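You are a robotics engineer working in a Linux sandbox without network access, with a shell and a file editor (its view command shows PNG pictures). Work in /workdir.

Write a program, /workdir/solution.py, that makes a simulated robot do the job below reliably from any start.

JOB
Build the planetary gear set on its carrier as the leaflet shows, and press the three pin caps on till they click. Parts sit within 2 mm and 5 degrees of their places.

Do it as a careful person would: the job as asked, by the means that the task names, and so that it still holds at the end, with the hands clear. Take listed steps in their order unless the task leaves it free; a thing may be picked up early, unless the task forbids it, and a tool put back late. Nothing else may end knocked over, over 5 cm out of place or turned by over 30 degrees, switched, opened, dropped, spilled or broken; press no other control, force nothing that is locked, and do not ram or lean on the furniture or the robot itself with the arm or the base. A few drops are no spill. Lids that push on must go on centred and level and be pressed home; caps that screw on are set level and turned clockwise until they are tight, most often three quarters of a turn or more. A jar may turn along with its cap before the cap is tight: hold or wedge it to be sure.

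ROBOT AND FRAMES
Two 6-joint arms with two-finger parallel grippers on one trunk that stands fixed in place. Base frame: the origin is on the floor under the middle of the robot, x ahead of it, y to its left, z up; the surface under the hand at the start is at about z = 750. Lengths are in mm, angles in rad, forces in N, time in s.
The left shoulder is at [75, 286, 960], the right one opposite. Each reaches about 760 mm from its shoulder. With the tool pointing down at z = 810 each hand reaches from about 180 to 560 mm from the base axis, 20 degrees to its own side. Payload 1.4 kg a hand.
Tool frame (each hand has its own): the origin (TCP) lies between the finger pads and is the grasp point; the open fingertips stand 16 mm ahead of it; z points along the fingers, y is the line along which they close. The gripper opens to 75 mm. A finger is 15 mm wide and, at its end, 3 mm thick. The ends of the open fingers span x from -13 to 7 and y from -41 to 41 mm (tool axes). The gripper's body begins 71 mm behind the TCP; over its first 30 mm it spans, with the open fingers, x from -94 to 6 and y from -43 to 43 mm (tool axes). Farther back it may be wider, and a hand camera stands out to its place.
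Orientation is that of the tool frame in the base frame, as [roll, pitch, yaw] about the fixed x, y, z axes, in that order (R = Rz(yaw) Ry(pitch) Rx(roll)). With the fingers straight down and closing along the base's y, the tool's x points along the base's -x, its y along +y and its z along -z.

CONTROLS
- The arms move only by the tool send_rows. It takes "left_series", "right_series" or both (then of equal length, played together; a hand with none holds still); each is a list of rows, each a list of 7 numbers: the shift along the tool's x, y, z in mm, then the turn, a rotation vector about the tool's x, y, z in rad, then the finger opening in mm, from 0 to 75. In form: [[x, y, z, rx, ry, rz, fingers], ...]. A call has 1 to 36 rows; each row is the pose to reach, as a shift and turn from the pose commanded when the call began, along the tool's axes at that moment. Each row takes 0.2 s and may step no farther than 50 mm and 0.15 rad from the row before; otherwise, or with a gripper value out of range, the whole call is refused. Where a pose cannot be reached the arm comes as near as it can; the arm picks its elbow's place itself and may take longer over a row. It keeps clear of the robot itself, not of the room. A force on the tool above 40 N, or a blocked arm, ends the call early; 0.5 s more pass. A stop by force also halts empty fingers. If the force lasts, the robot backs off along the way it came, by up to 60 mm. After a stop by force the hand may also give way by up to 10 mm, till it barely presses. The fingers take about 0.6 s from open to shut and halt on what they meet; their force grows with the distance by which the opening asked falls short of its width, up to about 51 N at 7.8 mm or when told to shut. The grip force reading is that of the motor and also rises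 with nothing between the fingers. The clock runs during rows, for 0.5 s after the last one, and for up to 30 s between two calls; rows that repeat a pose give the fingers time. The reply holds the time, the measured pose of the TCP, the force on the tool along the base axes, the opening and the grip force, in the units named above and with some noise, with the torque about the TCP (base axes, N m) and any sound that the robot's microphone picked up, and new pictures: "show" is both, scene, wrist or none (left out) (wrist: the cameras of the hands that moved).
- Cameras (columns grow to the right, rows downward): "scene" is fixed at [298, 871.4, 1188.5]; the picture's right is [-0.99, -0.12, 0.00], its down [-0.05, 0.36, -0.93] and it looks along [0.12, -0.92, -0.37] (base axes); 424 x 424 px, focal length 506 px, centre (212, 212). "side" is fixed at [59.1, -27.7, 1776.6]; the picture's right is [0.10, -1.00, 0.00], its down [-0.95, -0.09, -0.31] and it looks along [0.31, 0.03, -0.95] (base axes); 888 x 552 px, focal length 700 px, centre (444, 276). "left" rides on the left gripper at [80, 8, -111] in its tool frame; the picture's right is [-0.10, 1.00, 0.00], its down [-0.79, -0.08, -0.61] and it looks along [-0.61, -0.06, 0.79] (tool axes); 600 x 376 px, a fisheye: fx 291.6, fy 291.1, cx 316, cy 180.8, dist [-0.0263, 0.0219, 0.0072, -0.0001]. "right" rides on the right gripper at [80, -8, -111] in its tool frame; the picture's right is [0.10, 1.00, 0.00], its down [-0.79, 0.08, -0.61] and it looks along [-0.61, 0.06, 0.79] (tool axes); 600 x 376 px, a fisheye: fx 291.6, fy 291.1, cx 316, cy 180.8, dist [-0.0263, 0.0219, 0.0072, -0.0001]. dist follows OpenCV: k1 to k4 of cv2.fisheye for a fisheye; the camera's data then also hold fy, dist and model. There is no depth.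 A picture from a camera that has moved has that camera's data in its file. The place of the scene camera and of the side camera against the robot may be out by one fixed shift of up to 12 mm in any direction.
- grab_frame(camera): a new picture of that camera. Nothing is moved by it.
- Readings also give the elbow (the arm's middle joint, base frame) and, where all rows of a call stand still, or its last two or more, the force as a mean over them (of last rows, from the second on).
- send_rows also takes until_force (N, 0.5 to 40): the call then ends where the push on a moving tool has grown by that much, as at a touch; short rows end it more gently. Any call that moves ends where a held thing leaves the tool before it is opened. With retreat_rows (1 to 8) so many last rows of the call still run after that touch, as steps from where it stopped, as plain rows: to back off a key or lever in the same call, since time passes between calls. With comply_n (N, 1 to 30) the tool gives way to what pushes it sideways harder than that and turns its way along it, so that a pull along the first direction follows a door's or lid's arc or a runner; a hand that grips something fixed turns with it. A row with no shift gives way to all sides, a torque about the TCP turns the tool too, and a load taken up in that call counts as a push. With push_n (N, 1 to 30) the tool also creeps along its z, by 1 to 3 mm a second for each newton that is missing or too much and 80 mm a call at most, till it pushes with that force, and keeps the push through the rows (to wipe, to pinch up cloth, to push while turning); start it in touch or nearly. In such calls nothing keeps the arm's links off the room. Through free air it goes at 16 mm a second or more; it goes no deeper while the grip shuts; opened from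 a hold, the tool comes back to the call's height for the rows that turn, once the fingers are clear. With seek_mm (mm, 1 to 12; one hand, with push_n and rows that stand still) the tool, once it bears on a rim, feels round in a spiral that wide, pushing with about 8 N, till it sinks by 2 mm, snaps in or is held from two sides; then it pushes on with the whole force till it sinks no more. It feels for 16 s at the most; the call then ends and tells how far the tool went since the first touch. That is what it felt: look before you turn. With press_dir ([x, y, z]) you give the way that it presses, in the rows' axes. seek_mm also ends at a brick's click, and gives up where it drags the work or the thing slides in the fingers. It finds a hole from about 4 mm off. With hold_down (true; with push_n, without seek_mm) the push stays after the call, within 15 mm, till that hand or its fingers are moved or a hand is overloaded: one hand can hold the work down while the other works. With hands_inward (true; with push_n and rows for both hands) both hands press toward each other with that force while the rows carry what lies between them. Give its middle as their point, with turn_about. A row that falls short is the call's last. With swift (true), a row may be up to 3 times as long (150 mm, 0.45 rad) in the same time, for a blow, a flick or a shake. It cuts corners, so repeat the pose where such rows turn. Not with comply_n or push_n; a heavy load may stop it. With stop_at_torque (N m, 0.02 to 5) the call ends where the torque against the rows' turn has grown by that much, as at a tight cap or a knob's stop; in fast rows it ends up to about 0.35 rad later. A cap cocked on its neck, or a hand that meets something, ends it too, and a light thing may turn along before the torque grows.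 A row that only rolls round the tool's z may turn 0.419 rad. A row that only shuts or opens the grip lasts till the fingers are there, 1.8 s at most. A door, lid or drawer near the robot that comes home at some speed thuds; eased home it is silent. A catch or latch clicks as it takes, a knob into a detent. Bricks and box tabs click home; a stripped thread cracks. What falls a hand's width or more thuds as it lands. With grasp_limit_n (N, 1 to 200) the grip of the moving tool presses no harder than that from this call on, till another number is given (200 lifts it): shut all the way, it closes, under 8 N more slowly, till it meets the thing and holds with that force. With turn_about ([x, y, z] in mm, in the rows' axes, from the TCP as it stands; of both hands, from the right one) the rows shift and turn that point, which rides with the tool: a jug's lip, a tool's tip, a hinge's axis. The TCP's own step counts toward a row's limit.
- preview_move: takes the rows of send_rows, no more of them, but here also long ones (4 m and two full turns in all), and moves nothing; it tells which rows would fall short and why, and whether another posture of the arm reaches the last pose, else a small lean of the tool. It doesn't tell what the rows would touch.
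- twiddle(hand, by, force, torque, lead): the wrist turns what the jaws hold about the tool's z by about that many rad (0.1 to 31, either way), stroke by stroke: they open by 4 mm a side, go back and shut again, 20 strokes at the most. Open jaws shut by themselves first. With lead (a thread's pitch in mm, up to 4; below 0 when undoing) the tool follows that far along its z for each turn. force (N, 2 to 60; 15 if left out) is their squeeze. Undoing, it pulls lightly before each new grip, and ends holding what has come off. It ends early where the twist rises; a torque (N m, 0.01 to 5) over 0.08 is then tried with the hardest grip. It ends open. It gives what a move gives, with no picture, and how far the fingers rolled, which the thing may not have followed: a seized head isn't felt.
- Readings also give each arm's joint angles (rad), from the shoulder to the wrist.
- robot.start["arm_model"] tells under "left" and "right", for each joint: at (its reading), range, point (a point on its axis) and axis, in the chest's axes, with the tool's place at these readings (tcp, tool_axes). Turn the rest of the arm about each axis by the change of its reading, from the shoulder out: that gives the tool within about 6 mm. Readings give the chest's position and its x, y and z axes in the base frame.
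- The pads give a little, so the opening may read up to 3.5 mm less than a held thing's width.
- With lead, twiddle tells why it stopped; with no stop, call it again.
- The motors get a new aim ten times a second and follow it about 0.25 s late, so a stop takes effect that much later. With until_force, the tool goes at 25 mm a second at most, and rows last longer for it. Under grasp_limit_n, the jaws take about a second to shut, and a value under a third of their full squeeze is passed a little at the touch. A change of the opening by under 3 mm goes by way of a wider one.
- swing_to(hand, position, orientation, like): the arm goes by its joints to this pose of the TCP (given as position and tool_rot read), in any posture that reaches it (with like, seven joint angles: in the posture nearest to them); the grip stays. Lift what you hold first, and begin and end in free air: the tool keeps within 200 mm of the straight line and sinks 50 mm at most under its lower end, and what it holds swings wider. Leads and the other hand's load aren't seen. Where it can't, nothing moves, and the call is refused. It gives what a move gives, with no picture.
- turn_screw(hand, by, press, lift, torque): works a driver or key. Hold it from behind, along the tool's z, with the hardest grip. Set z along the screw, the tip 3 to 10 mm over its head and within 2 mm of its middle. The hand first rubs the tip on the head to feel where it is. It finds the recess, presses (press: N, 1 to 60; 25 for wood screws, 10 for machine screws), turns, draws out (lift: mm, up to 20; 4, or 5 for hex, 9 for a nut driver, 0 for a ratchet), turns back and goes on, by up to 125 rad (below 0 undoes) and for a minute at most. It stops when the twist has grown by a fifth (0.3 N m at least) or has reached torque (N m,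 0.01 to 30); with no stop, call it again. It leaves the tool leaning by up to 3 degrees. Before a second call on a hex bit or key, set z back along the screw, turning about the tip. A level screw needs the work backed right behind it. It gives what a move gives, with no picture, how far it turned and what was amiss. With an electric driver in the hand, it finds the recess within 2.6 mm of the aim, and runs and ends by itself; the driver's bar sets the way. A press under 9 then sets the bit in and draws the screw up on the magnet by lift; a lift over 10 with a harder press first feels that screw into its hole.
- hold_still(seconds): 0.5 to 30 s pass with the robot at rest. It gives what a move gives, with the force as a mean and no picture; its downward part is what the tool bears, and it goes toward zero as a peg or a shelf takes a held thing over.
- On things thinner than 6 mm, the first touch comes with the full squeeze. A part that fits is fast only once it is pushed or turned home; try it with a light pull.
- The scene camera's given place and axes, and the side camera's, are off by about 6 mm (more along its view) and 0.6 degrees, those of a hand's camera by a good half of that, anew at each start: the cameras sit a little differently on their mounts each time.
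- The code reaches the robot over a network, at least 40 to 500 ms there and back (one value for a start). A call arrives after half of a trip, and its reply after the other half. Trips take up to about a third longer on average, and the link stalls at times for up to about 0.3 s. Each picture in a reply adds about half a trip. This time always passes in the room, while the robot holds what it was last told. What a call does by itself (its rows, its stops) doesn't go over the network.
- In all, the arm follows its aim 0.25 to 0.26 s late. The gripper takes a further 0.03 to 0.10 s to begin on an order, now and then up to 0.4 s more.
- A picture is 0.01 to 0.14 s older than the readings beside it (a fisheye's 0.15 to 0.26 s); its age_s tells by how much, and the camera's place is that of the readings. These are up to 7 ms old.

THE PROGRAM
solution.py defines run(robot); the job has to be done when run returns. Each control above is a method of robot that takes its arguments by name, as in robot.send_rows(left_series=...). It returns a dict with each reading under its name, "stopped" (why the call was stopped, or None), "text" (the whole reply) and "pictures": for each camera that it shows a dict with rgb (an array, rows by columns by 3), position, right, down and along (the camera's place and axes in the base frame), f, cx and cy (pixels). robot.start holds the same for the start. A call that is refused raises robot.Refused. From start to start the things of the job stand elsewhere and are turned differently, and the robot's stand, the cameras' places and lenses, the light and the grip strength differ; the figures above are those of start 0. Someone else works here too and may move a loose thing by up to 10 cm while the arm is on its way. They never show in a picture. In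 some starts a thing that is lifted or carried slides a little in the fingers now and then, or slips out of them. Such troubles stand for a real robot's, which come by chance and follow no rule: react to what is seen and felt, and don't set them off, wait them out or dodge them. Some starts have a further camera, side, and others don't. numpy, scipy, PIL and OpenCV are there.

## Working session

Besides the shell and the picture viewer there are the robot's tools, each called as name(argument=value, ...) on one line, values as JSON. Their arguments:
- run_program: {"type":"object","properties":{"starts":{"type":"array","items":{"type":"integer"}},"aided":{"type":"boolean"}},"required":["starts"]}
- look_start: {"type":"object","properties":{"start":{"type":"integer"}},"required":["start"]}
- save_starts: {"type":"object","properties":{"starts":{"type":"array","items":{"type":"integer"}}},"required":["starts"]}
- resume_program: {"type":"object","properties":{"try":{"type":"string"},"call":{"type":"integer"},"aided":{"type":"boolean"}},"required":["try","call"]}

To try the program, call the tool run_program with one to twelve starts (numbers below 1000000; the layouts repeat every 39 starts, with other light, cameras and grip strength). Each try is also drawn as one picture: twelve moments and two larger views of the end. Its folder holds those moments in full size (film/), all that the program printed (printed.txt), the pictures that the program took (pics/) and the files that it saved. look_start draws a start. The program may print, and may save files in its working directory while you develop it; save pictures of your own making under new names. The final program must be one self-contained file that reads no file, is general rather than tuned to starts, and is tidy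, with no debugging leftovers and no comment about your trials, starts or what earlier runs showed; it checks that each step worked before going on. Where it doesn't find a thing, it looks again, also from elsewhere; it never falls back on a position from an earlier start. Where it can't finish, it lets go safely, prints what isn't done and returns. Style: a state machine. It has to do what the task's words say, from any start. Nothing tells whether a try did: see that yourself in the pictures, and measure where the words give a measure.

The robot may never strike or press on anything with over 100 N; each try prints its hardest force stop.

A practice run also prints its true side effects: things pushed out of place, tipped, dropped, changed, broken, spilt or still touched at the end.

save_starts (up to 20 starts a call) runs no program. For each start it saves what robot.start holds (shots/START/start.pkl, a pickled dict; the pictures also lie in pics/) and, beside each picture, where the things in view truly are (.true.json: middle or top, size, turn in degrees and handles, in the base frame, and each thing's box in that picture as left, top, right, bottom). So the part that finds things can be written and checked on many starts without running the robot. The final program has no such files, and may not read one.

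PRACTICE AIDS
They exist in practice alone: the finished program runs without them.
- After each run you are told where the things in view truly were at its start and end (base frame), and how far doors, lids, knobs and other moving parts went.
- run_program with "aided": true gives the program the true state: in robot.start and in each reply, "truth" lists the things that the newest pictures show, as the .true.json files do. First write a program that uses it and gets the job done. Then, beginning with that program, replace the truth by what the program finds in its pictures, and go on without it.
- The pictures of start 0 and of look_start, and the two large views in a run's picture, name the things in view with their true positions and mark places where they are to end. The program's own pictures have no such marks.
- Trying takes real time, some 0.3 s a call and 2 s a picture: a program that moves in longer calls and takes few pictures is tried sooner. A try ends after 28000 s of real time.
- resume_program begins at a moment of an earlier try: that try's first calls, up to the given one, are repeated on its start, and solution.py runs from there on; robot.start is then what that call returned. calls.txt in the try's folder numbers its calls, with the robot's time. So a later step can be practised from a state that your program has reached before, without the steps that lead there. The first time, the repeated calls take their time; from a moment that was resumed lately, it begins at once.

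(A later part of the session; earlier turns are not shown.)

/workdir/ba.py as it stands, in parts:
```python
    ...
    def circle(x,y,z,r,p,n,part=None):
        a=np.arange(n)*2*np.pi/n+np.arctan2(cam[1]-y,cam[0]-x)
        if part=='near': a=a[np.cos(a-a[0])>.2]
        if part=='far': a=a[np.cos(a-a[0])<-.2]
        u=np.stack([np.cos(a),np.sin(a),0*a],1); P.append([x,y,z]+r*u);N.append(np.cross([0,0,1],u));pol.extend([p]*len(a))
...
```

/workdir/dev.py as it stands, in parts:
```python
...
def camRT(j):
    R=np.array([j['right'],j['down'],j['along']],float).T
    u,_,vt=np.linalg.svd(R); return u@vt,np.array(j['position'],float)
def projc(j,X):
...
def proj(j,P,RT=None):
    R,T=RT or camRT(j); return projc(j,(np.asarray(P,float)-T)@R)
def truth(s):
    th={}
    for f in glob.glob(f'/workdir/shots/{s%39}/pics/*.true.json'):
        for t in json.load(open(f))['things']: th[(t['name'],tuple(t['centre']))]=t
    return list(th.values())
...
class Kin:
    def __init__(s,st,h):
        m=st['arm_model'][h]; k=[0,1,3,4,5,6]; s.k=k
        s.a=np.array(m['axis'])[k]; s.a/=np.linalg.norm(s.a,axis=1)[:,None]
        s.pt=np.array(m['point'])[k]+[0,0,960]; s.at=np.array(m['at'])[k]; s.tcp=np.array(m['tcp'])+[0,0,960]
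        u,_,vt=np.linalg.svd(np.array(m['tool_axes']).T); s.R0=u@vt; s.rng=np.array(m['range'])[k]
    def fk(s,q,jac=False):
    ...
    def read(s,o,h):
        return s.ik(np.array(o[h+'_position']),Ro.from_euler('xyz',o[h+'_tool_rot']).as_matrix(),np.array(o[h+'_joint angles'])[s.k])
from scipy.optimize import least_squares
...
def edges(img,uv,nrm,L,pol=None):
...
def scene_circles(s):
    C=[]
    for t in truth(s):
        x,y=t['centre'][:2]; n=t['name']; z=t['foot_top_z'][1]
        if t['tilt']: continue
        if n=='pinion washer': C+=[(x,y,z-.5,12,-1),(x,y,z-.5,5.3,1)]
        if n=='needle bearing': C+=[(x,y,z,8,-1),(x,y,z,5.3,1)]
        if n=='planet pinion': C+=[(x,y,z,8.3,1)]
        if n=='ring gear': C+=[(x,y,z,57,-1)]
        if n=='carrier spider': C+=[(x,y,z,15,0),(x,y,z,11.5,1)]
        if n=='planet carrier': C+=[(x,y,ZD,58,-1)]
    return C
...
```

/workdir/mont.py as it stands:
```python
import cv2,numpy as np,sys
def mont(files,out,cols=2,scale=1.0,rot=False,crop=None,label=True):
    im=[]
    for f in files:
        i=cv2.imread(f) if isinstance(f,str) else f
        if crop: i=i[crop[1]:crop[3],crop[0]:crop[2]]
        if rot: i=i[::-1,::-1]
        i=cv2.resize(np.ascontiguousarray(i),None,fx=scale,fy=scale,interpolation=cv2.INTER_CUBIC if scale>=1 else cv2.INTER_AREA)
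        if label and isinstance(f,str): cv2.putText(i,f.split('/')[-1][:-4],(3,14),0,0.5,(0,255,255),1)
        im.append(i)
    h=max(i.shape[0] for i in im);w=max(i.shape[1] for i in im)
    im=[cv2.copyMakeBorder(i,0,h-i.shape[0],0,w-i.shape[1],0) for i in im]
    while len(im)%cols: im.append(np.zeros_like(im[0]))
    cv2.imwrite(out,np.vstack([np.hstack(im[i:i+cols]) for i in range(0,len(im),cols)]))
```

View /workdir/v/a.png

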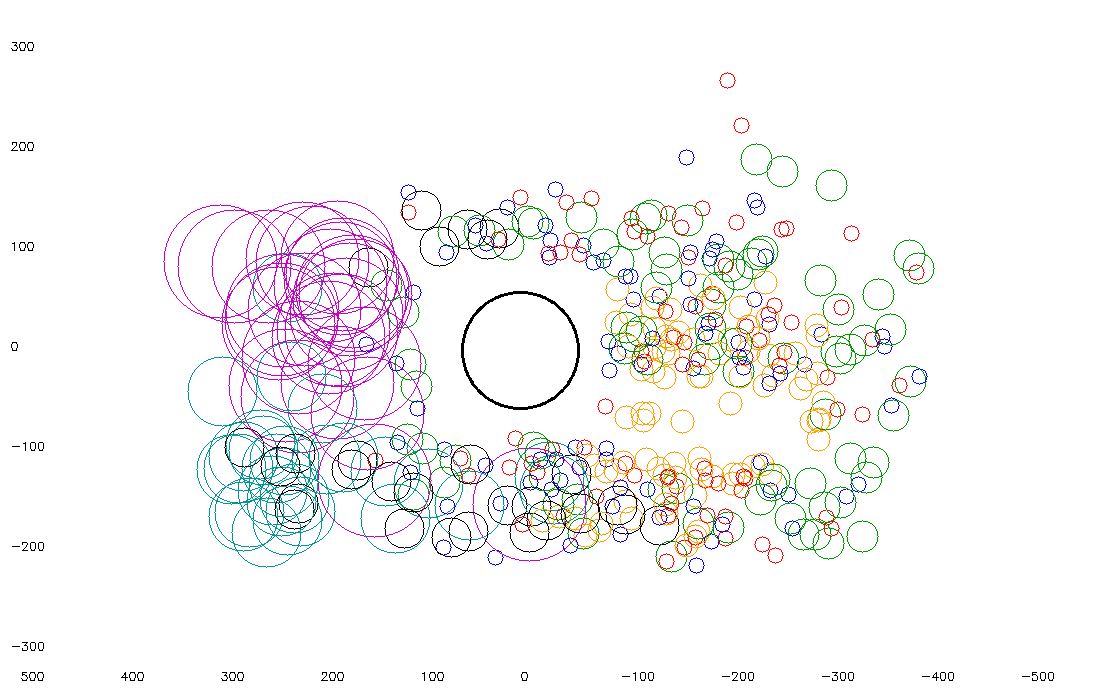

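View /workdir/v/b.png

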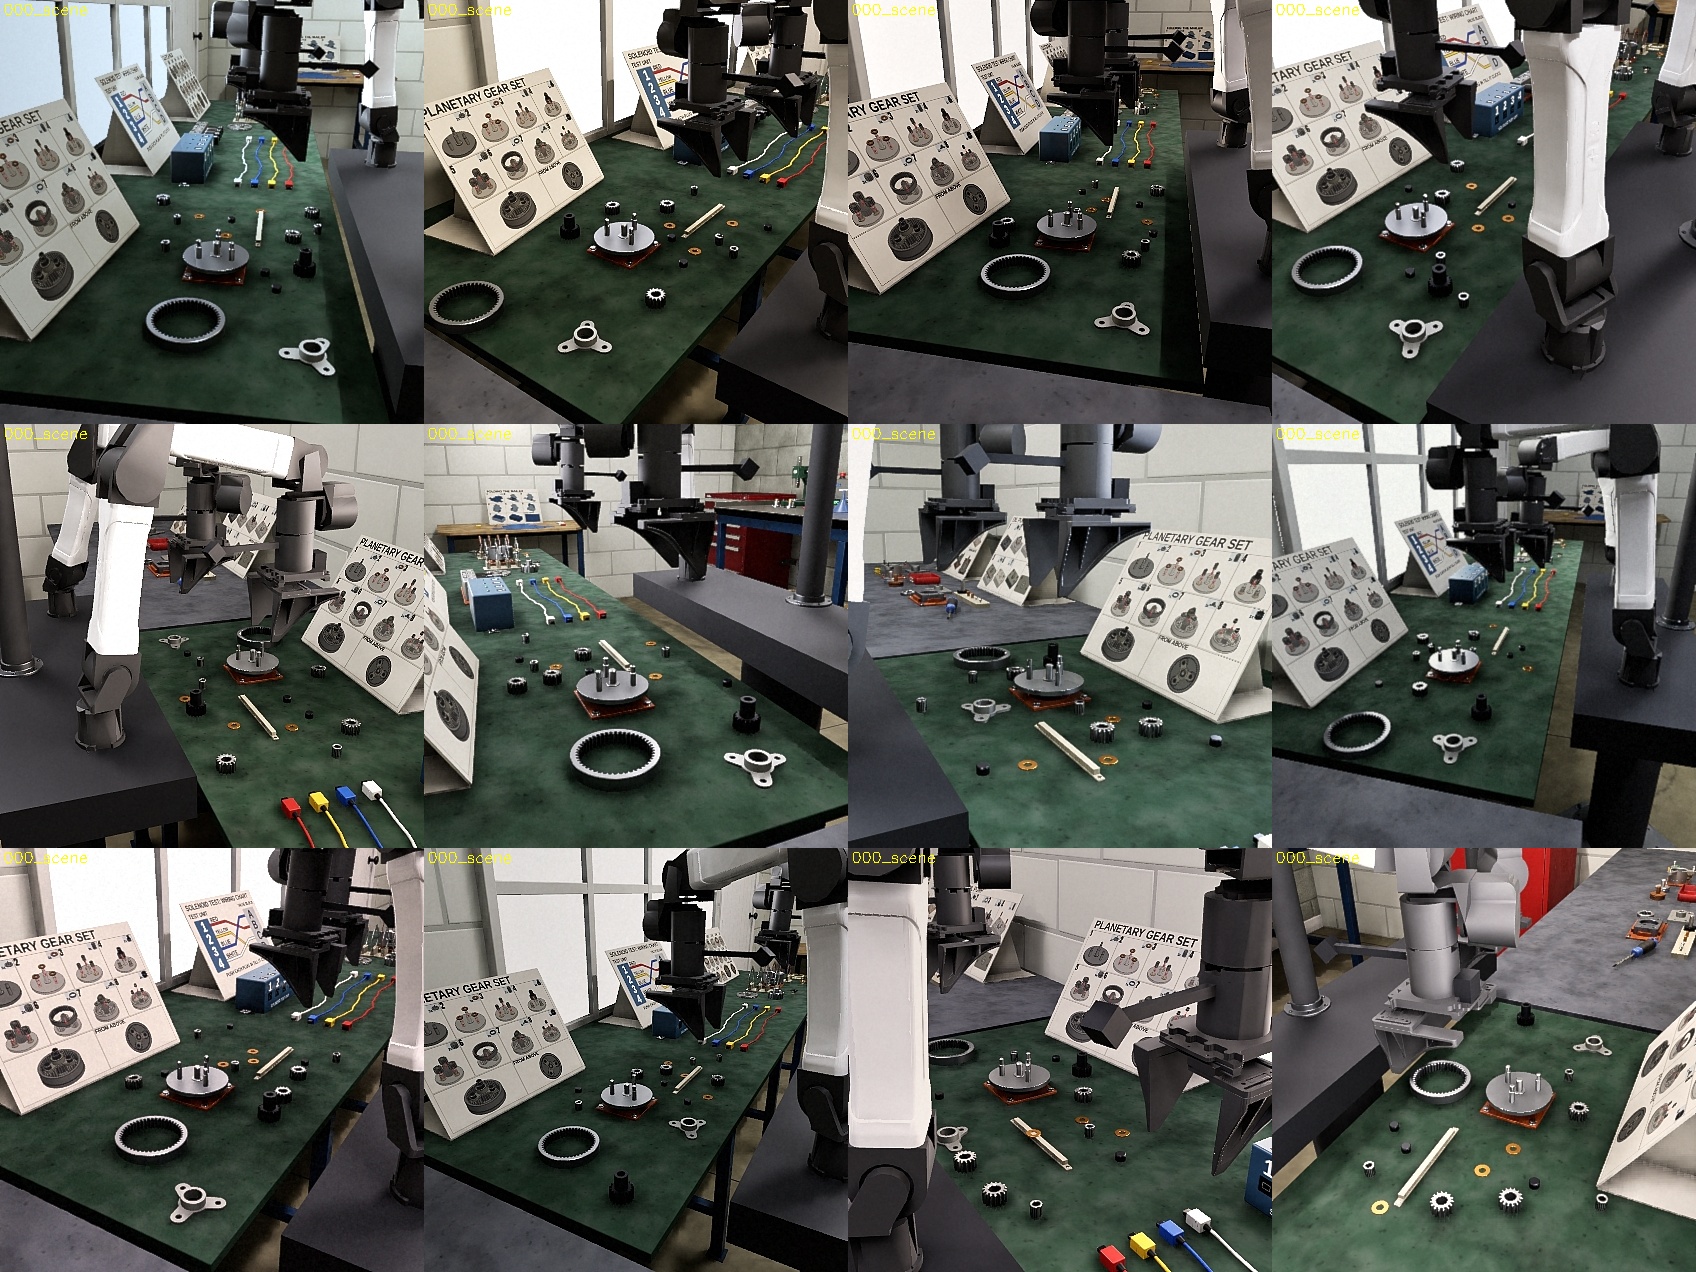

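```bash
cd /workdir; cat > /tmp/a.py <<'E'
from dev import *
def ray(j,uv):
    R,T=camRT(j);d=R@[(uv[0]-j['cx'])/j['f'],(uv[1]-j['cy'])/j['f'],1];return T,d
def at(j,uv,z):
    T,d=ray(j,uv);return T+d*(z-T[2])/d[2]
d=pickle.load(open('shots/0/start.pkl','rb'))['pictures']
for z in (800,830,860): print(z,[at(d['side'],uv,z) for uv in ((100,380),(620,432),(180,490))],[at(d['scene'],uv,z) for uv in ((325,180),(424,370),(380,165))])
print('leaflet',at(d['side'],(525,165),750),at(d['side'],(270,115),750),at(d['scene'],(138,212),750),at(d['scene'],(35,350),750))
T,v=ray(d['scene'],(68,100));print(T+v*(-62-T[1])/v[1])
ims=[]
for s in (0,3,11,29):
    d=pickle.load(open(f'shots/{s}/start.pkl','rb'))['pictures']
    for c in ('scene','side'):
        if c not in d: continue
        im=d[c]['rgb'][...,::-1].copy()
        for P in ([[140,y,860] for y in range(-500,501,20)],[[60,y,860] for y in (-300,300)],[[x,500,860] for x in range(-200,140,20)]):
            for u in proj(d[c],P): cv2.circle(im,(int(u[0]),int(u[1])),2,(0,255,255),-1)
        ims.append(im)
mont(ims,'v/a.png',4,.6)
E
python3 - < /tmp/a.py
```

```text
800 [array([175.97, 467.02, 800.  ]), array([ 174.13, -258.46,  800.  ]), array([ 41.82, 324.47, 800.  ])] [array([ 168.36, -355.62,  800.  ]), array([112.43, 362.23, 800.  ]), array([   8.42, -509.61,  800.  ])]
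830 [array([172.38, 451.83, 830.  ]), array([ 170.59, -251.38,  830.  ]), array([ 42.35, 313.66, 830.  ])] [array([ 178.37, -260.87,  830.  ]), array([126.76, 401.55, 830.  ]), array([  30.78, -402.97,  830.  ])]
860 [array([168.79, 436.63, 860.  ]), array([ 167.06, -244.29,  860.  ]), array([ 42.88, 302.84, 860.  ])] [array([ 188.38, -166.12,  860.  ]), array([141.09, 440.86, 860.  ]), array([  53.14, -296.33,  860.  ])]
leaflet [ 591.83 -108.7   750.  ] [643.34 319.68 750.  ] [ 609.29 -209.51  750.  ] [615.96 319.97 750.  ]
[ 691.15  -62.   1032.92]
```

View /workdir/v/a.png

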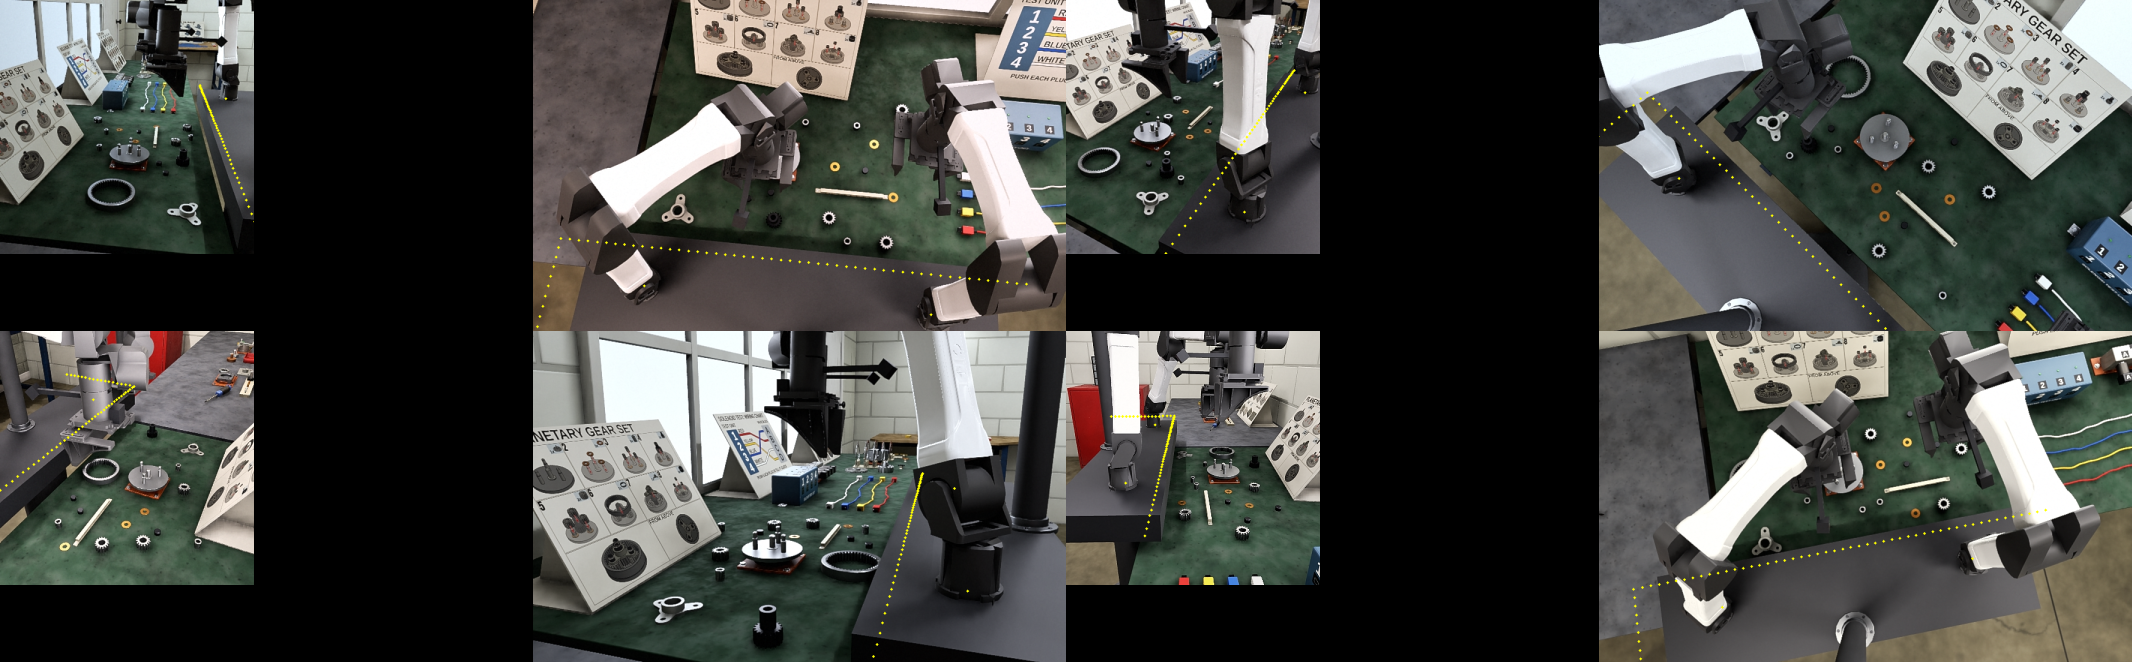

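```bash
mkdir -p /workdir/src; cd /workdir; cat > src/10_base.py <<'E'
"""Build the planetary gear set on its carrier and press the three pin caps home.

The hand cameras find the parts and, as a by-product, calibrate the arms. Every part
is picked, measured in the fingers, lined up with the carrier in the same picture,
lowered by touch and checked. Lengths are in mm, angles in rad, forces in N.
"""
from dataclasses import dataclass, field

import cv2
import numpy as np
from scipy.spatial.transform import Rotation

HANDS = ("left", "right")
TABLE = 750.0
UP = np.array([0.0, 0.0, 1.0])
DEG = np.pi / 180
FULL_OPEN = 75.0
FINGERTIP = np.array([7.0, 0.0, 16.0])      # the fingers' leading corner, tool frame


# ---------------------------------------------------------------- rigid motions

def frame(axes=np.eye(3), at=(0, 0, 0)):
    pose = np.eye(4)
    pose[:3, :3], pose[:3, 3] = axes, at
    return pose


def spin(vector):
    return cv2.Rodrigues(np.asarray(vector, float))[0]


def upright(at, yaw=0.0):
    return frame(spin(yaw * UP), at)


def inverse(pose):
    return frame(pose[:3, :3].T, -pose[:3, :3].T @ pose[:3, 3])


def carry(pose, points):
    return np.asarray(points, float) @ pose[:3, :3].T + pose[:3, 3]


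def nudged(pose, change):
    """The pose shifted by change[:3] and turned on the spot by change[3:], in outer axes."""
    return frame(spin(change[3:]) @ pose[:3, :3], pose[:3, 3] + change[:3])


def raised(pose, height):
    return frame(pose[:3, :3], pose[:3, 3] + height * UP)


def change_to(goal, pose):
    """The change that nudges pose onto goal."""
    turn = Rotation.from_matrix(goal[:3, :3] @ pose[:3, :3].T).as_rotvec()
    return np.r_[goal[:3, 3] - pose[:3, 3], turn]


def lever(offsets):
    """How points at these offsets from a pose's origin move with a change of the pose."""
    offsets = np.atleast_2d(offsets)
    turning = np.cross(np.eye(3), offsets[:, None]).transpose(0, 2, 1)
    return np.concatenate([np.broadcast_to(np.eye(3), turning.shape), turning], 2)


def tool_axes(heading, lean):
    """Fingers down and closing level, their tips leaning towards the heading."""
    return spin(heading * UP) @ spin([0, -lean, 0]) @ np.diag([-1.0, 1, -1])


def yaw_of(pose):
    return np.arctan2(pose[1, 0] - pose[0, 1], pose[0, 0] + pose[1, 1])


def tilt_of(pose):
    return np.arccos(np.clip(pose[2, 2], -1, 1))


def wrapped(angle, period=2 * np.pi):
    return (angle + period / 2) % period - period / 2


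def polar(radius, angle, z=0.0):
    return np.stack(np.broadcast_arrays(radius * np.cos(angle), radius * np.sin(angle), z), -1)


def length(vectors):
    return np.linalg.norm(vectors, axis=-1)


def unit(vectors):
    return vectors / (length(vectors)[..., None] + 1e-12)


class Chain:
    """An arm's kinematics as its motors read them."""
    JOINTS = [0, 1, 3, 4, 5, 6]

    def __init__(self, start, hand):
        model = start["arm_model"][hand]
        chest = np.round(start["chest position"], -1)
        self.axes = unit(np.array(model["axis"], float)[self.JOINTS])
        self.points = np.array(model["point"])[self.JOINTS] + chest
        self.home = np.array(model["at"])[self.JOINTS]
        self.limits = np.array(model["range"])[self.JOINTS]
        axes = Rotation.from_matrix(np.array(model["tool_axes"]).T).as_matrix()
        self.tool = frame(axes, model["tcp"] + chest)
        self.base = self.points[0]

    def forward(self, angles):
        """The tool's pose and the matrix of its changes with the joint angles."""
        pose, axes, points = np.eye(4), [], []
        for axis, point, turn in zip(self.axes, self.points, angles - self.home):
            axes.append(pose[:3, :3] @ axis)
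            points.append(carry(pose, point))
            turned = spin(axis * turn)
            pose = pose @ frame(turned, point - turned @ point)
        pose = pose @ self.tool
        return pose, np.vstack([np.cross(axes, pose[:3, 3] - points).T, np.transpose(axes)])

    def solve(self, goal, guess=None):
        """Joint angles for a tool pose, or None if there are none."""
        if guess is None:
            out = carry(goal, [-43, 0, -187]) - self.base
            bearing, heading = np.arctan2(out[1], out[0]), np.arctan2(goal[1, 1], goal[0, 1]) - np.pi / 2
            guess = [bearing, 0.5, 1.6, 0.8, np.pi / 2, wrapped(bearing - heading)]
        angles = np.array(guess, float)
        for _ in range(20):
            pose, slopes = self.forward(angles)
            step = np.linalg.solve(slopes, change_to(goal, pose))
            angles += step / max(1.0, np.abs(step).max() / 0.4)
            if np.abs(step).max() < 1e-4:
                return angles
            if angles[2] < 0:
                break
        return None

    def slack(self, angles):
        """How far the joints are from their limits and the elbow from straight."""
        if angles is None:
            return -1.0
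        return min((angles - self.limits[:, 0]).min(), (self.limits[:, 1] - angles).min(), angles[2] - 0.4)
E
cat > src/20_shapes.py <<'E'


# ---------------------------------------------------------------- the parts

@dataclass(frozen=True)
class Edge:
    """A visible edge of a round feature, in the frame of its part (origin mid-underside).

    With a top it is the outline of a wall from z to top, otherwise a rim at z, of which
    only the near (half = 1) or the far half (-1) may show. The picture gets darker (-1)
    or brighter (1) going outwards over it, or either (0).
    """
    radius: float
    z: float
    outwards: int = 0
    half: int = 0
    top: float = None
    at: tuple = (0.0, 0.0)

    def moved(self, offset):
        return Edge(self.radius, self.z + offset[2], self.outwards, self.half,
                    self.top and self.top + offset[2], tuple(self.at + np.asarray(offset[:2])))

    def trace(self, eye):
        """Points along the edge as seen from eye, with its outward normals and tangents."""
        towards = np.arctan2(eye[1] - self.at[1], eye[0] - self.at[0])
        if self.top is None:
            count = int(np.clip(4 * self.radius, 20, 160))
            angles = (np.arange(count) + 0.5) * 2 * np.pi / count
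            angles = towards + angles[self.half * np.cos(angles) >= 0.15 * abs(self.half)]
            heights, tangents = self.z, polar(1, angles + np.pi / 2)
        else:
            count = int((self.top - self.z) / 2) + 1
            aside = np.arccos(min(1.0, self.radius / length(eye[:2] - self.at)))
            angles = np.repeat([towards - aside, towards + aside], count)
            heights, tangents = np.tile(np.linspace(self.z, self.top, count), 2), np.tile(UP, (2 * count, 1))
        return polar(self.radius, angles, heights) + [*self.at, 0], polar(1, angles), tangents


@dataclass(frozen=True)
class Solid:
    """An upright cylinder that hides what lies behind it."""
    radius: float
    z: float
    top: float
    at: tuple = (0.0, 0.0)

    def moved(self, offset):
        return Solid(self.radius, self.z + offset[2], self.top + offset[2], tuple(self.at + np.asarray(offset[:2])))

    def hides(self, points, eye, margin=1.0):
        """Which points it hides from eye; those on its own surface get no margin."""
        sight, centre = eye - points, self.at - points[:, :2]
        margin = np.where(length(centre) > self.radius + 1.5, margin, -1.0)
        enter, leave = ((z - points[:, 2]) / sight[:, 2] for z in (self.z - margin, self.top + margin))
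        nearest = (centre * sight[:, :2]).sum(1) / (sight[:, :2] ** 2).sum(1)
        nearest = np.clip(nearest, np.maximum(enter, 0), leave)
        return (points[:, 2] < self.top - 0.6) & (length(centre - nearest[:, None] * sight[:, :2]) < self.radius + margin)


@dataclass(frozen=True)
class Kind:
    name: str
    count: int
    radius: float
    height: float
    edges: tuple
    solids: tuple = ()
    folds: int = 0          # teeth or arms


def at_pins(*features):
    return tuple(f.moved(pin) for pin in PINS for f in features)


PINS = polar(33.0, np.arange(3) * 2 * np.pi / 3)
DISC_HEIGHT = 30.0          # of the carrier's face, the origin of its frame, over the table
PIN_TOP, POST_TOP = 35.0, 26.0

CARRIER = Kind("carrier", 1, 80, PIN_TOP,
               (Edge(58.1, 0, -1), Edge(10.9, 1.7), Edge(6, 4, top=23), Edge(6, 24.6, half=1), Edge(4.6, POST_TOP))
               + at_pins(Edge(4.9, 2, top=20), Edge(4.9, 0, 1, 1), Edge(4, 24.5, top=32), Edge(4, 33.8, half=1),
                         Edge(2.8, PIN_TOP)),
               (Solid(6, 0, POST_TOP),) + at_pins(Solid(4.9, 0, 22), Solid(4, 22, PIN_TOP)))
WASHER = Kind("washer", 3, 12, 2,
              (Edge(11.8, 2, 0, -1), Edge(11.8, 0.3, 0, 1), Edge(5.5, 2, 0, 1), Edge(5.5, 0.3, 0, -1)))
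BEARING = Kind("bearing", 3, 8, 20,
               (Edge(8, 20, -1), Edge(5.1, 19.6, 1), Edge(7.9, 0, 0, 1), Edge(7.9, 2, top=17)), (Solid(8, 0, 20),))
SUN = Kind("sun", 1, 20, 46,
           (Edge(11, 46), Edge(6.2, 46, 1), Edge(11, 22, top=44), Edge(11, 20, 0, 1)),
           (Solid(19, 0, 20), Solid(11, 20, 46)), folds=18)
PLANET = Kind("planet", 3, 16.5, 20, (Edge(8.2, 19.6, 1),), (Solid(16, 0, 20),), folds=15)
RING = Kind("ring", 1, 57, 19, (Edge(56.9, 19, -1), Edge(57, 0, 0, 1)), folds=48)
SPIDER = Kind("spider", 1, 43, 16,
              (Edge(15.5, 16, -1), Edge(11.5, 16, 1)) + at_pins(Edge(4.2, 4, 1)), (Solid(15.5, 0, 16),), folds=3)
CAP = Kind("cap", 3, 8, 11, (Edge(8, 11, 0, -1), Edge(8, 0, 0, 1), Edge(8, 1.5, top=9.5)), (Solid(8, 0, 11),))
KINDS = (CARRIER, RING, SPIDER, SUN, PLANET, WASHER, BEARING, CAP)

# One finger in the tool frame; y counts outwards from its pad.
FINGER = np.array([[7, 0, 16], [7, 2, 16], [-2.5, 0, 16], [-2.5, 2, 16], [6, 7.5, -8], [-18, 7.5, -8],
                   [6, 26, -48], [-41, 26, -45], [6, 27, -66], [6, 0, -66], [-41, 0, -45], [-48, 0, -66]], float)


def finger_points(points, opening, side):
    return (points + [0, opening / 2, 0]) * [1, side, 1]
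E
cat > src/30_view.py <<'E'


# ---------------------------------------------------------------- pictures

def sample(image, pixels):
    flat = np.asarray(pixels, np.float32).reshape(-1, 2)
    padded = np.pad(flat, ((0, -len(flat) % 512 + 512), (0, 0))).reshape(-1, 512, 2)
    values = cv2.remap(image, padded, None, cv2.INTER_LINEAR)
    return values.reshape(-1, *image.shape[2:])[:len(flat)].reshape(*np.shape(pixels)[:-1], *image.shape[2:])


class View:
    """A hand camera's picture, with the best estimate of where the tool was."""

    def __init__(self, picture, tool, mount, opening):
        self.lens, self.tool, self.mount, self.opening = picture, tool, mount, opening
        self.rgb = picture["rgb"].astype(np.float32)
        self.clear = self._clear_pixels()

    @property
    def camera(self):
        return self.tool @ self.mount

    @property
    def eye(self):
        return self.camera[:3, 3]

    def project(self, points):
        local, lens = carry(inverse(self.camera), points), self.lens
        off_axis = length(local[..., :2]) + 1e-9
        angle = np.arctan2(off_axis, local[..., 2])
        bent = angle * np.polyval([*lens["dist"][::-1], 1], angle ** 2)
        return local[..., :2] * (bent / off_axis)[..., None] * [lens["f"], lens["fy"]] + [lens["cx"], lens["cy"]]

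    def _clear_pixels(self):
        """1 where the picture shows the room rather than the gripper or the lens's rim."""
        clear = np.zeros(self.rgb.shape[:2], np.uint8)
        cv2.circle(clear, (int(self.lens["cx"]), int(self.lens["cy"])), 292, 1, -1)
        clear[:2], clear[:, :2], clear[:, -2:], clear[262:] = 0, 0, 0, 0
        for side in (-1, 1):
            corners = self.project(carry(self.tool, finger_points(FINGER, self.opening, side)))
            for piece in (corners[:6], corners[4:]):
                cv2.fillConvexPoly(clear, cv2.convexHull(np.round(piece).astype(np.int32)), 0)
        return cv2.erode(clear, np.ones((5, 5), np.uint8)).astype(np.float32)

    def shows(self, points):
        return sample(self.clear, self.project(points)) > 0.99

    def cues(self):
        """Per pixel: how unlike the green mat, how bright (log) and how orange it is."""
        smooth = cv2.GaussianBlur(self.rgb, (0, 0), 0.9)
        red, green, blue = np.moveaxis(smooth, 2, 0)
        mat = (self.clear > 0) & (green > 1.08 * np.maximum(red, blue) + 1)
        if mat.sum() > 500:
            smooth = smooth * np.float32([40, 58, 45] / np.median(smooth[mat], 0))
        red, green, blue = np.moveaxis(smooth, 2, 0)
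        light = smooth.mean(2) + 8
        foreign = np.clip(1.15 - (green - np.maximum(red, blue)) / light / 0.2, 0, 1)
        orange = np.clip((np.minimum(red, 1.5 * green) - blue) / (light + 12) / 0.45, 0, 1) * (red > 0.95 * green)
        return np.dstack([foreign, np.log(light / 56), orange, np.ones_like(light)]) * self.clear[..., None]

    def contrast(self, pixels, normals, outwards, offsets):
        """The strength of the edge across each normal, at these offsets along it (half a pixel apart)."""
        offsets = np.r_[offsets[0] - 1, offsets[0] - 0.5, offsets, offsets[-1] + 0.5, offsets[-1] + 1]
        line = pixels[:, None] + offsets[:, None] * normals[:, None]
        along = normals[:, None, ::-1] * [1, -1]
        profile = sum(sample(self.rgb, line + k * along) for k in (-0.8, 0, 0.8)) / 3
        slope = profile[:, 4:] + profile[:, 3:-1] - profile[:, 1:-3] - profile[:, :-4]
        strength = length(slope) * (slope.sum(2) * outwards[:, None] >= 0)
        return strength / (profile.mean((1, 2))[:, None] + 40)


@dataclass
class Fit:
    pose: np.ndarray
    support: float          # share of the edge points in view that lie on an edge of the picture
    seen: float             # share of the edge points that are in view

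    def good(self, support=0.5, seen=0.3):
        return self.support >= support and self.seen >= seen


def trace_edges(view, edges, solids, pose, blockers=()):
    """The points of the edges that the view should show, in the part's frame."""
    eye = carry(inverse(pose), view.eye)
    traced = [edge.trace(eye) for edge in edges]
    points, normals, tangents = (np.vstack(column) for column in zip(*traced))
    outwards = np.concatenate([np.full(len(t[0]), edge.outwards) for edge, t in zip(edges, traced)])
    shown = view.shows(carry(pose, points))
    for owner, bodies in ((pose, solids), *blockers):
        relative = inverse(owner) @ pose
        for solid in bodies:
            shown &= ~solid.hides(carry(relative, points), carry(relative, eye))
    return points[shown], normals[shown], tangents[shown], outwards[shown], shown.mean()


def edge_pixels(view, pose, points, normals, tangents):
    pixels = view.project(carry(pose, points))
    across = unit(view.project(carry(pose, points + 0.1 * tangents)) - pixels)[:, ::-1] * [1, -1]
    out = view.project(carry(pose, points + 0.1 * normals)) - pixels
    return pixels, across * np.where((across * out).sum(1) < 0, -1, 1)[:, None]


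def pixel_slopes(view, pose, points, across):
    """How far the points move across their edges with a change of the pose."""
    world = carry(pose, points)
    moves = view.project(world[:, None] + 0.01 * np.eye(3)) - view.project(world)[:, None]
    return np.einsum("nip,np,nij->nj", moves * 100, across, lever(world - pose[:3, 3]))


def align(view, trace, pose, spread, reach):
    """Fit traced edges to the picture, starting from a pose that is right to within spread.

    A search of all shifts of up to reach pixels comes first, then robust least squares.
    """
    change, stiffness = np.zeros(6), np.diag(1 / np.square(spread))
    for width in (reach, 2.5, 2, 1.5, 1.5):
        current = nudged(pose, change)
        points, normals, tangents, outwards, seen = trace(current)
        if len(points) < 6:
            return Fit(pose, 0.0, seen)
        pixels, across = edge_pixels(view, current, points, normals, tangents)
        offsets = np.arange(-2 * np.ceil(width) - 1, 2 * np.ceil(width) + 2) / 2
        strength = view.contrast(pixels, across, outwards, offsets)
        index = np.arange(len(points))
        if width == reach and not change.any():
            shifts = np.stack(np.meshgrid(offsets[1::2], offsets[1::2]), -1).reshape(-1, 2)
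            shifts = shifts[length(shifts) <= reach]
            votes = np.sqrt(strength)[index, np.round(2 * (shifts @ across.T - offsets[0])).astype(int)].mean(1)
            miss = across @ shifts[np.argmax(votes * (1 - 0.1 * (length(shifts) / reach) ** 2))]
            weight = np.ones(len(points))
        else:
            peak = 1 + np.argmax((strength * np.exp(-0.5 * (offsets / width) ** 2))[:, 1:-1], 1)
            before, best, after = (strength[index, peak + k] for k in (-1, 0, 1))
            miss = offsets[peak] + np.clip((after - before) / (4 * (2 * best - before - after) + 1e-6), -0.5, 0.5)
            found = (best >= np.maximum(before, after)) & (best > 0.2)
            weight = found * np.minimum(1, best / 0.6) / (1 + (3 * miss / width) ** 2)
        slopes = pixel_slopes(view, current, points, across)
        weighted = slopes.T * weight * min(4, 120 / len(points))
        change = change + np.linalg.solve(weighted @ slopes + stiffness, weighted @ miss - stiffness @ change)
    return Fit(nudged(pose, change), float(np.mean(found & (np.abs(miss) < 0.8))), seen)


def fit_shape(view, shape, pose, spread, reach, blockers=()):
    return align(view, lambda at: trace_edges(view, shape.edges, shape.solids, at, blockers), pose, spread, reach)


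def spread_of(shift, height, tilt, yaw):
    return np.array([shift, shift, height, tilt, tilt, yaw])


def phase_of(view, pose, folds, radii, z, blockers=()):
    """The turn at which a pattern of bright teeth or arms peaks, and how marked it is."""
    angles = np.arange(12 * max(folds, 10)) * 2 * np.pi / (12 * max(folds, 10))
    local = polar(np.array(radii)[:, None], angles, z)
    points = carry(pose, local)
    shown = view.shows(points).all(0)
    for owner, bodies in blockers:
        for solid in bodies:
            shown &= ~solid.hides(carry(inverse(owner), points[len(radii) // 2]), carry(inverse(owner), view.eye))
    if shown.mean() < 0.15:
        return 0.0, 0.0
    light = np.log(sample(view.rgb, view.project(points)).mean((0, 2)) + 10)
    window = np.hanning(2 * len(angles) // folds + 1)
    smooth = [np.convolve(np.tile(v, 3), window, "same")[len(angles):-len(angles)] for v in (light * shown, shown * 1.0)]
    ripple = (light - smooth[0] / (smooth[1] + 1e-9))[shown]
    wave = np.mean(ripple * np.exp(1j * folds * angles[shown]))
    return np.angle(wave) / folds, abs(wave) * np.sqrt(2) / (ripple.std() + 0.02)


class TopView:
    """A view's cues as maps of level planes, one cell to a square millimetre."""
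    FOREIGN, LIGHT, ORANGE = range(3)

    def __init__(self, view, middle, half_width):
        self.view, self.cues, self.planes = view, view.cues(), {}
        steps = np.arange(-half_width, half_width + 1.0)
        self.cells = np.stack(np.meshgrid(middle[0] + steps, middle[1] + steps, indexing="ij"), -1)
        self.steep = length(self.cells - view.eye[:2]) < 1.5 * (view.eye[2] - TABLE)

    def plane(self, height):
        if height not in self.planes:
            points = np.dstack([self.cells, np.full(self.steep.shape, TABLE + height)])
            self.planes[height] = cv2.remap(self.cues, self.view.project(points).astype(np.float32), None, cv2.INTER_LINEAR)
        return self.planes[height]

    def mean(self, cue, height, inner, outer, share=0.75):
        """A cue's mean over a ring round each cell; NaN where too little of the ring is in view."""
        steps = np.arange(-np.ceil(outer), np.ceil(outer) + 1)
        distance = np.hypot(steps[:, None], steps)
        ring = np.float32((distance >= inner) & (distance <= outer))
        total, shown = cv2.split(cv2.filter2D(self.plane(height)[..., [cue, 3]].copy(), -1, ring / ring.sum(),
                                              borderType=cv2.BORDER_CONSTANT))
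        return np.where(shown > share, total / np.maximum(shown, share), np.nan)

    def likeness(self, kind):
        """Per cell, the tests that a part of this kind standing there passes with values above 0."""
        def body(*ring):
            return (self.mean(self.FOREIGN, *ring) - 0.65) / 0.3

        def mat(*ring):
            return (0.55 - self.mean(self.FOREIGN, *ring, share=0.4)) / 0.4

        def light(*ring):
            return self.mean(self.LIGHT, *ring)

        def orange(*ring):
            return self.mean(self.ORANGE, *ring)

        if kind is CARRIER:
            return body(30, 45, 55), mat(0, 84, 92), light(30, 45, 55) - light(30, 61, 65) - 0.2, orange(8, 62, 72) * 20 - 0.5
        if kind is RING:
            return body(19, 50, 56), mat(10, 5, 30), mat(10, 68, 74), light(19, 51, 56) - light(19, 38, 45)
        if kind is SPIDER:
            arms = self.mean(self.FOREIGN, 4, 24, 38)
            return body(16, 12, 15), light(16, 12, 15) - light(16, 0, 9) - 0.3, mat(2, 47, 53), 1 - abs(arms - 0.42) / 0.22
        if kind is SUN:
            return body(20, 0, 17), body(3, 0, 17), body(46, 0, 10), mat(10, 28, 33), (0.15 - light(20, 0, 17)) / 0.5
        if kind is PLANET:
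            return body(20, 9, 13), body(3, 9, 13), mat(10, 24, 28), light(20, 9, 12.5) - light(20, 0, 6) - 0.3
        if kind is WASHER:
            band = orange(2, 6.5, 10.5)
            return (band - orange(2, 0, 3.5) - 0.2) / 0.6, (band - orange(2, 14, 17) - 0.35) / 0.5
        if kind is BEARING:
            return body(20, 4, 7), body(8, 0, 6), mat(10, 14, 18), light(20, 5.5, 7.5) - light(20, 0, 3.5) - 0.25
        hole = np.maximum(*(light(z, 5.5, 7.5) - light(z, 0, 3.5) for z in (11, 17)))
        return body(10, 0, 6), body(2, 0, 6), mat(5, 12, 15), (0.3 - hole) / 0.2, (1.1 - light(11, 0, 6)) / 0.5

    def candidates(self, kind):
        tests = np.minimum(np.nan_to_num(self.likeness(kind), nan=-1), 1.5)
        score = np.where((tests.min(0) > 0) & self.steep, tests.min(0) + tests.mean(0), 0)
        for _ in range(kind.count + 3):
            cell = np.unravel_index(score.argmax(), score.shape)
            if score[cell] <= 0:
                return
            yield self.cells[cell]
            score[length(self.cells - self.cells[cell]) < kind.radius + 6] = 0


def rest_height(kind):
    return TABLE + DISC_HEIGHT * (kind is CARRIER)


def locate(view, kind, pose, reach):
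    """Fit a part that stands upright near the given pose, finding the turn of arms or pins as well."""
    scale = length(pose[:3, 3] - view.eye) / 150
    spread = spread_of(8, 1.5 * scale, (2 if kind is CARRIER else 0.7) * DEG, 4 * DEG)
    if kind not in (CARRIER, SPIDER):
        return fit_shape(view, kind, pose, spread, reach)
    round_part = Kind("", 0, 0, 0, kind.edges[:1 if kind is CARRIER else 2])
    pose = fit_shape(view, round_part, pose, spread, reach).pose
    turns = [pose @ upright([0, 0, 0], yaw) for yaw in np.arange(-60, 60, 1.5) * DEG]
    return fit_shape(view, kind, max(turns, key=lambda turned: edge_strength(view, kind, turned)), spread, 2)


def edge_strength(view, shape, pose):
    points, normals, tangents, outwards, _ = trace_edges(view, shape.edges, shape.solids, pose)
    if not len(points):
        return 0.0
    pixels, across = edge_pixels(view, pose, points, normals, tangents)
    return np.sqrt(view.contrast(pixels, across, outwards, np.array([-0.5, 0, 0.5])).max(1)).mean()


def detect(top, kinds=KINDS):
    """The upright parts that a top view shows, as (kind, fit) pairs."""
    found = []
    for kind in kinds:
        for place in top.candidates(kind):
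            if any(length(place - fit.pose[:2, 3]) < min(other.radius, 58) - 5 * (other is SPIDER) and other is not RING
                   for other, fit in found):
                continue
            pose = upright([*place, rest_height(kind)])
            fit = locate(top.view, kind, pose, np.ceil(1 + 1500 / length(pose[:3, 3] - top.view.eye)))
            if fit.good(0.45, 0.5):
                found.append((kind, fit))
    return found
E
cat > lib.py <<'E'
import glob,pickle,json,time,sys
from mont import mont
_src=''.join(open(f).read() for f in sorted(glob.glob('/workdir/src/[0-9]*.py')))
open('/workdir/core.py','w').write(_src)
from core import *
np.set_printoptions(precision=2,suppress=True,linewidth=170)
NAMES={'pinion washer':WASHER,'needle bearing':BEARING,'planet pinion':PLANET,'sun pinion':SUN,'ring gear':RING,'carrier spider':SPIDER,'pin cap':CAP,'planet carrier':CARRIER}
def truth(s):
    th={}
    for f in glob.glob(f'/workdir/shots/{s%39}/pics/*.true.json'):
        for t in json.load(open(f))['things']:
            if t['name'] in NAMES: th[(t['name'],tuple(t['centre']))]=(NAMES[t['name']],np.array(t['centre']),t['yaw'],t['tilt'])
    return list(th.values())
def rawview(o,h):
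    j=o['pictures'][h];T=frame(Rotation.from_euler('xyz',o[h+'_tool_rot']).as_matrix(),o[h+'_position'])
    C=frame(Rotation.from_matrix(np.array([j['right'],j['down'],j['along']]).T).as_matrix(),j['position'])
    return View(j,T,inverse(T)@C,o[h+'_width'])
def draw(view,items,scale=2,gamma=.65,crop=None):
    im=np.clip(255*(view.rgb[...,::-1]/255)**gamma,0,255).astype(np.uint8)
    im=cv2.resize(im,None,fx=scale,fy=scale,interpolation=cv2.INTER_CUBIC)
    for it in items:
        shape,pose=it[:2];txt=it[2] if len(it)>2 else ''
        p=trace_edges(view,shape.edges,shape.solids,pose)[0]
        for u in view.project(carry(pose,p)):
            u=np.round((u+.5)*scale-.5).astype(int);cv2.circle(im,tuple(map(int,u)),1 if scale>3 else 0,(255,0,255),-1)
        u=view.project(pose[:3,3])*scale
        if txt: cv2.putText(im,txt,(int(u[0])+12,int(u[1])),0,.4,(0,255,255))
    if crop: im=im[crop[1]*scale:crop[3]*scale,crop[0]*scale:crop[2]*scale]
    return np.ascontiguousarray(im)
E
cat > /tmp/a.py <<'E'
from lib import *
ims=[]
for s in (2,9,10,15,21,11):
  st=pickle.load(open(f'shots/{s}/start.pkl','rb'))
  for h in HANDS:
    v=rawview(st,h);t=time.time();top=TopView(v,v.eye[:2]+[130,0],330);f=detect(top)
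    print(s,h,round(time.time()-t,2),[(k.name,round(x.support,2)) for k,x in f])
    ims.append(draw(v,[(k,x.pose,k.name[:3]) for k,x in f],1,crop=(0,0,600,260)))
mont(ims,'v/a.png',3,1)
E
python3 - < /tmp/a.py
```

```text
2 left 2.56 [('carrier', 0.67), ('ring', 0.65), ('spider', 0.61), ('planet', 0.94), ('planet', 0.88), ('planet', 0.62), ('washer', 0.92), ('bearing', 0.59), ('cap', 0.74), ('cap', 0.52), ('cap', 0.61), ('cap', 0.97)]
2 right 2.09 [('carrier', 0.61), ('sun', 0.5), ('planet', 0.84), ('washer', 0.84), ('washer', 0.68), ('washer', 0.81), ('bearing', 0.56), ('bearing', 0.56), ('bearing', 0.6), ('cap', 0.61), ('cap', 0.74), ('cap', 0.74), ('cap', 0.55)]
9 left 2.41 [('sun', 0.53), ('planet', 0.47), ('planet', 0.65), ('cap', 0.55), ('cap', 0.55), ('cap', 0.47)]
9 right 2.01 [('cap', 0.47), ('cap', 0.53)]
10 left 2.19 [('carrier', 0.7), ('ring', 0.68), ('spider', 0.54), ('sun', 0.52), ('planet', 0.81), ('planet', 0.91), ('planet', 0.5), ('washer', 0.68), ('bearing', 0.68), ('cap', 0.82), ('cap', 0.71), ('cap', 0.47), ('cap', 0.79)]
10 right 1.79 [('planet', 0.97), ('planet', 0.53), ('bearing', 0.74), ('cap', 0.47), ('cap', 0.63)]
15 left 2.23 [('sun', 0.52), ('planet', 0.5), ('cap', 0.71)]
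15 right 1.78 [('bearing', 0.54), ('cap', 0.63), ('cap', 0.58)]
21 left 2.18 [('carrier', 0.67), ('ring', 0.62), ('sun', 0.57), ('planet', 0.47), ('planet', 0.53), ('cap', 0.61), ('cap', 0.61)]
21 right 2.28 [('carrier', 0.66), ('sun', 0.69), ('planet', 0.69), ('planet', 0.66), ('planet', 0.53), ('washer', 0.78), ('bearing', 0.82), ('bearing', 0.76), ('cap', 0.55), ('cap', 0.5), ('cap', 0.47)]
11 left 2.33 [('carrier', 0.69), ('ring', 0.62), ('spider', 0.64), ('sun', 0.7), ('planet', 1.0), ('planet', 0.81), ('washer', 0.9), ('bearing', 0.71), ('cap', 0.79), ('cap', 0.5), ('cap', 0.79)]
11 right 2.35 [('carrier', 0.65), ('ring', 0.76), ('planet', 0.91), ('planet', 0.5), ('planet', 0.5), ('washer', 0.94), ('washer', 0.79), ('washer', 0.75), ('cap', 0.62), ('cap', 0.66), ('cap', 0.58)]
```

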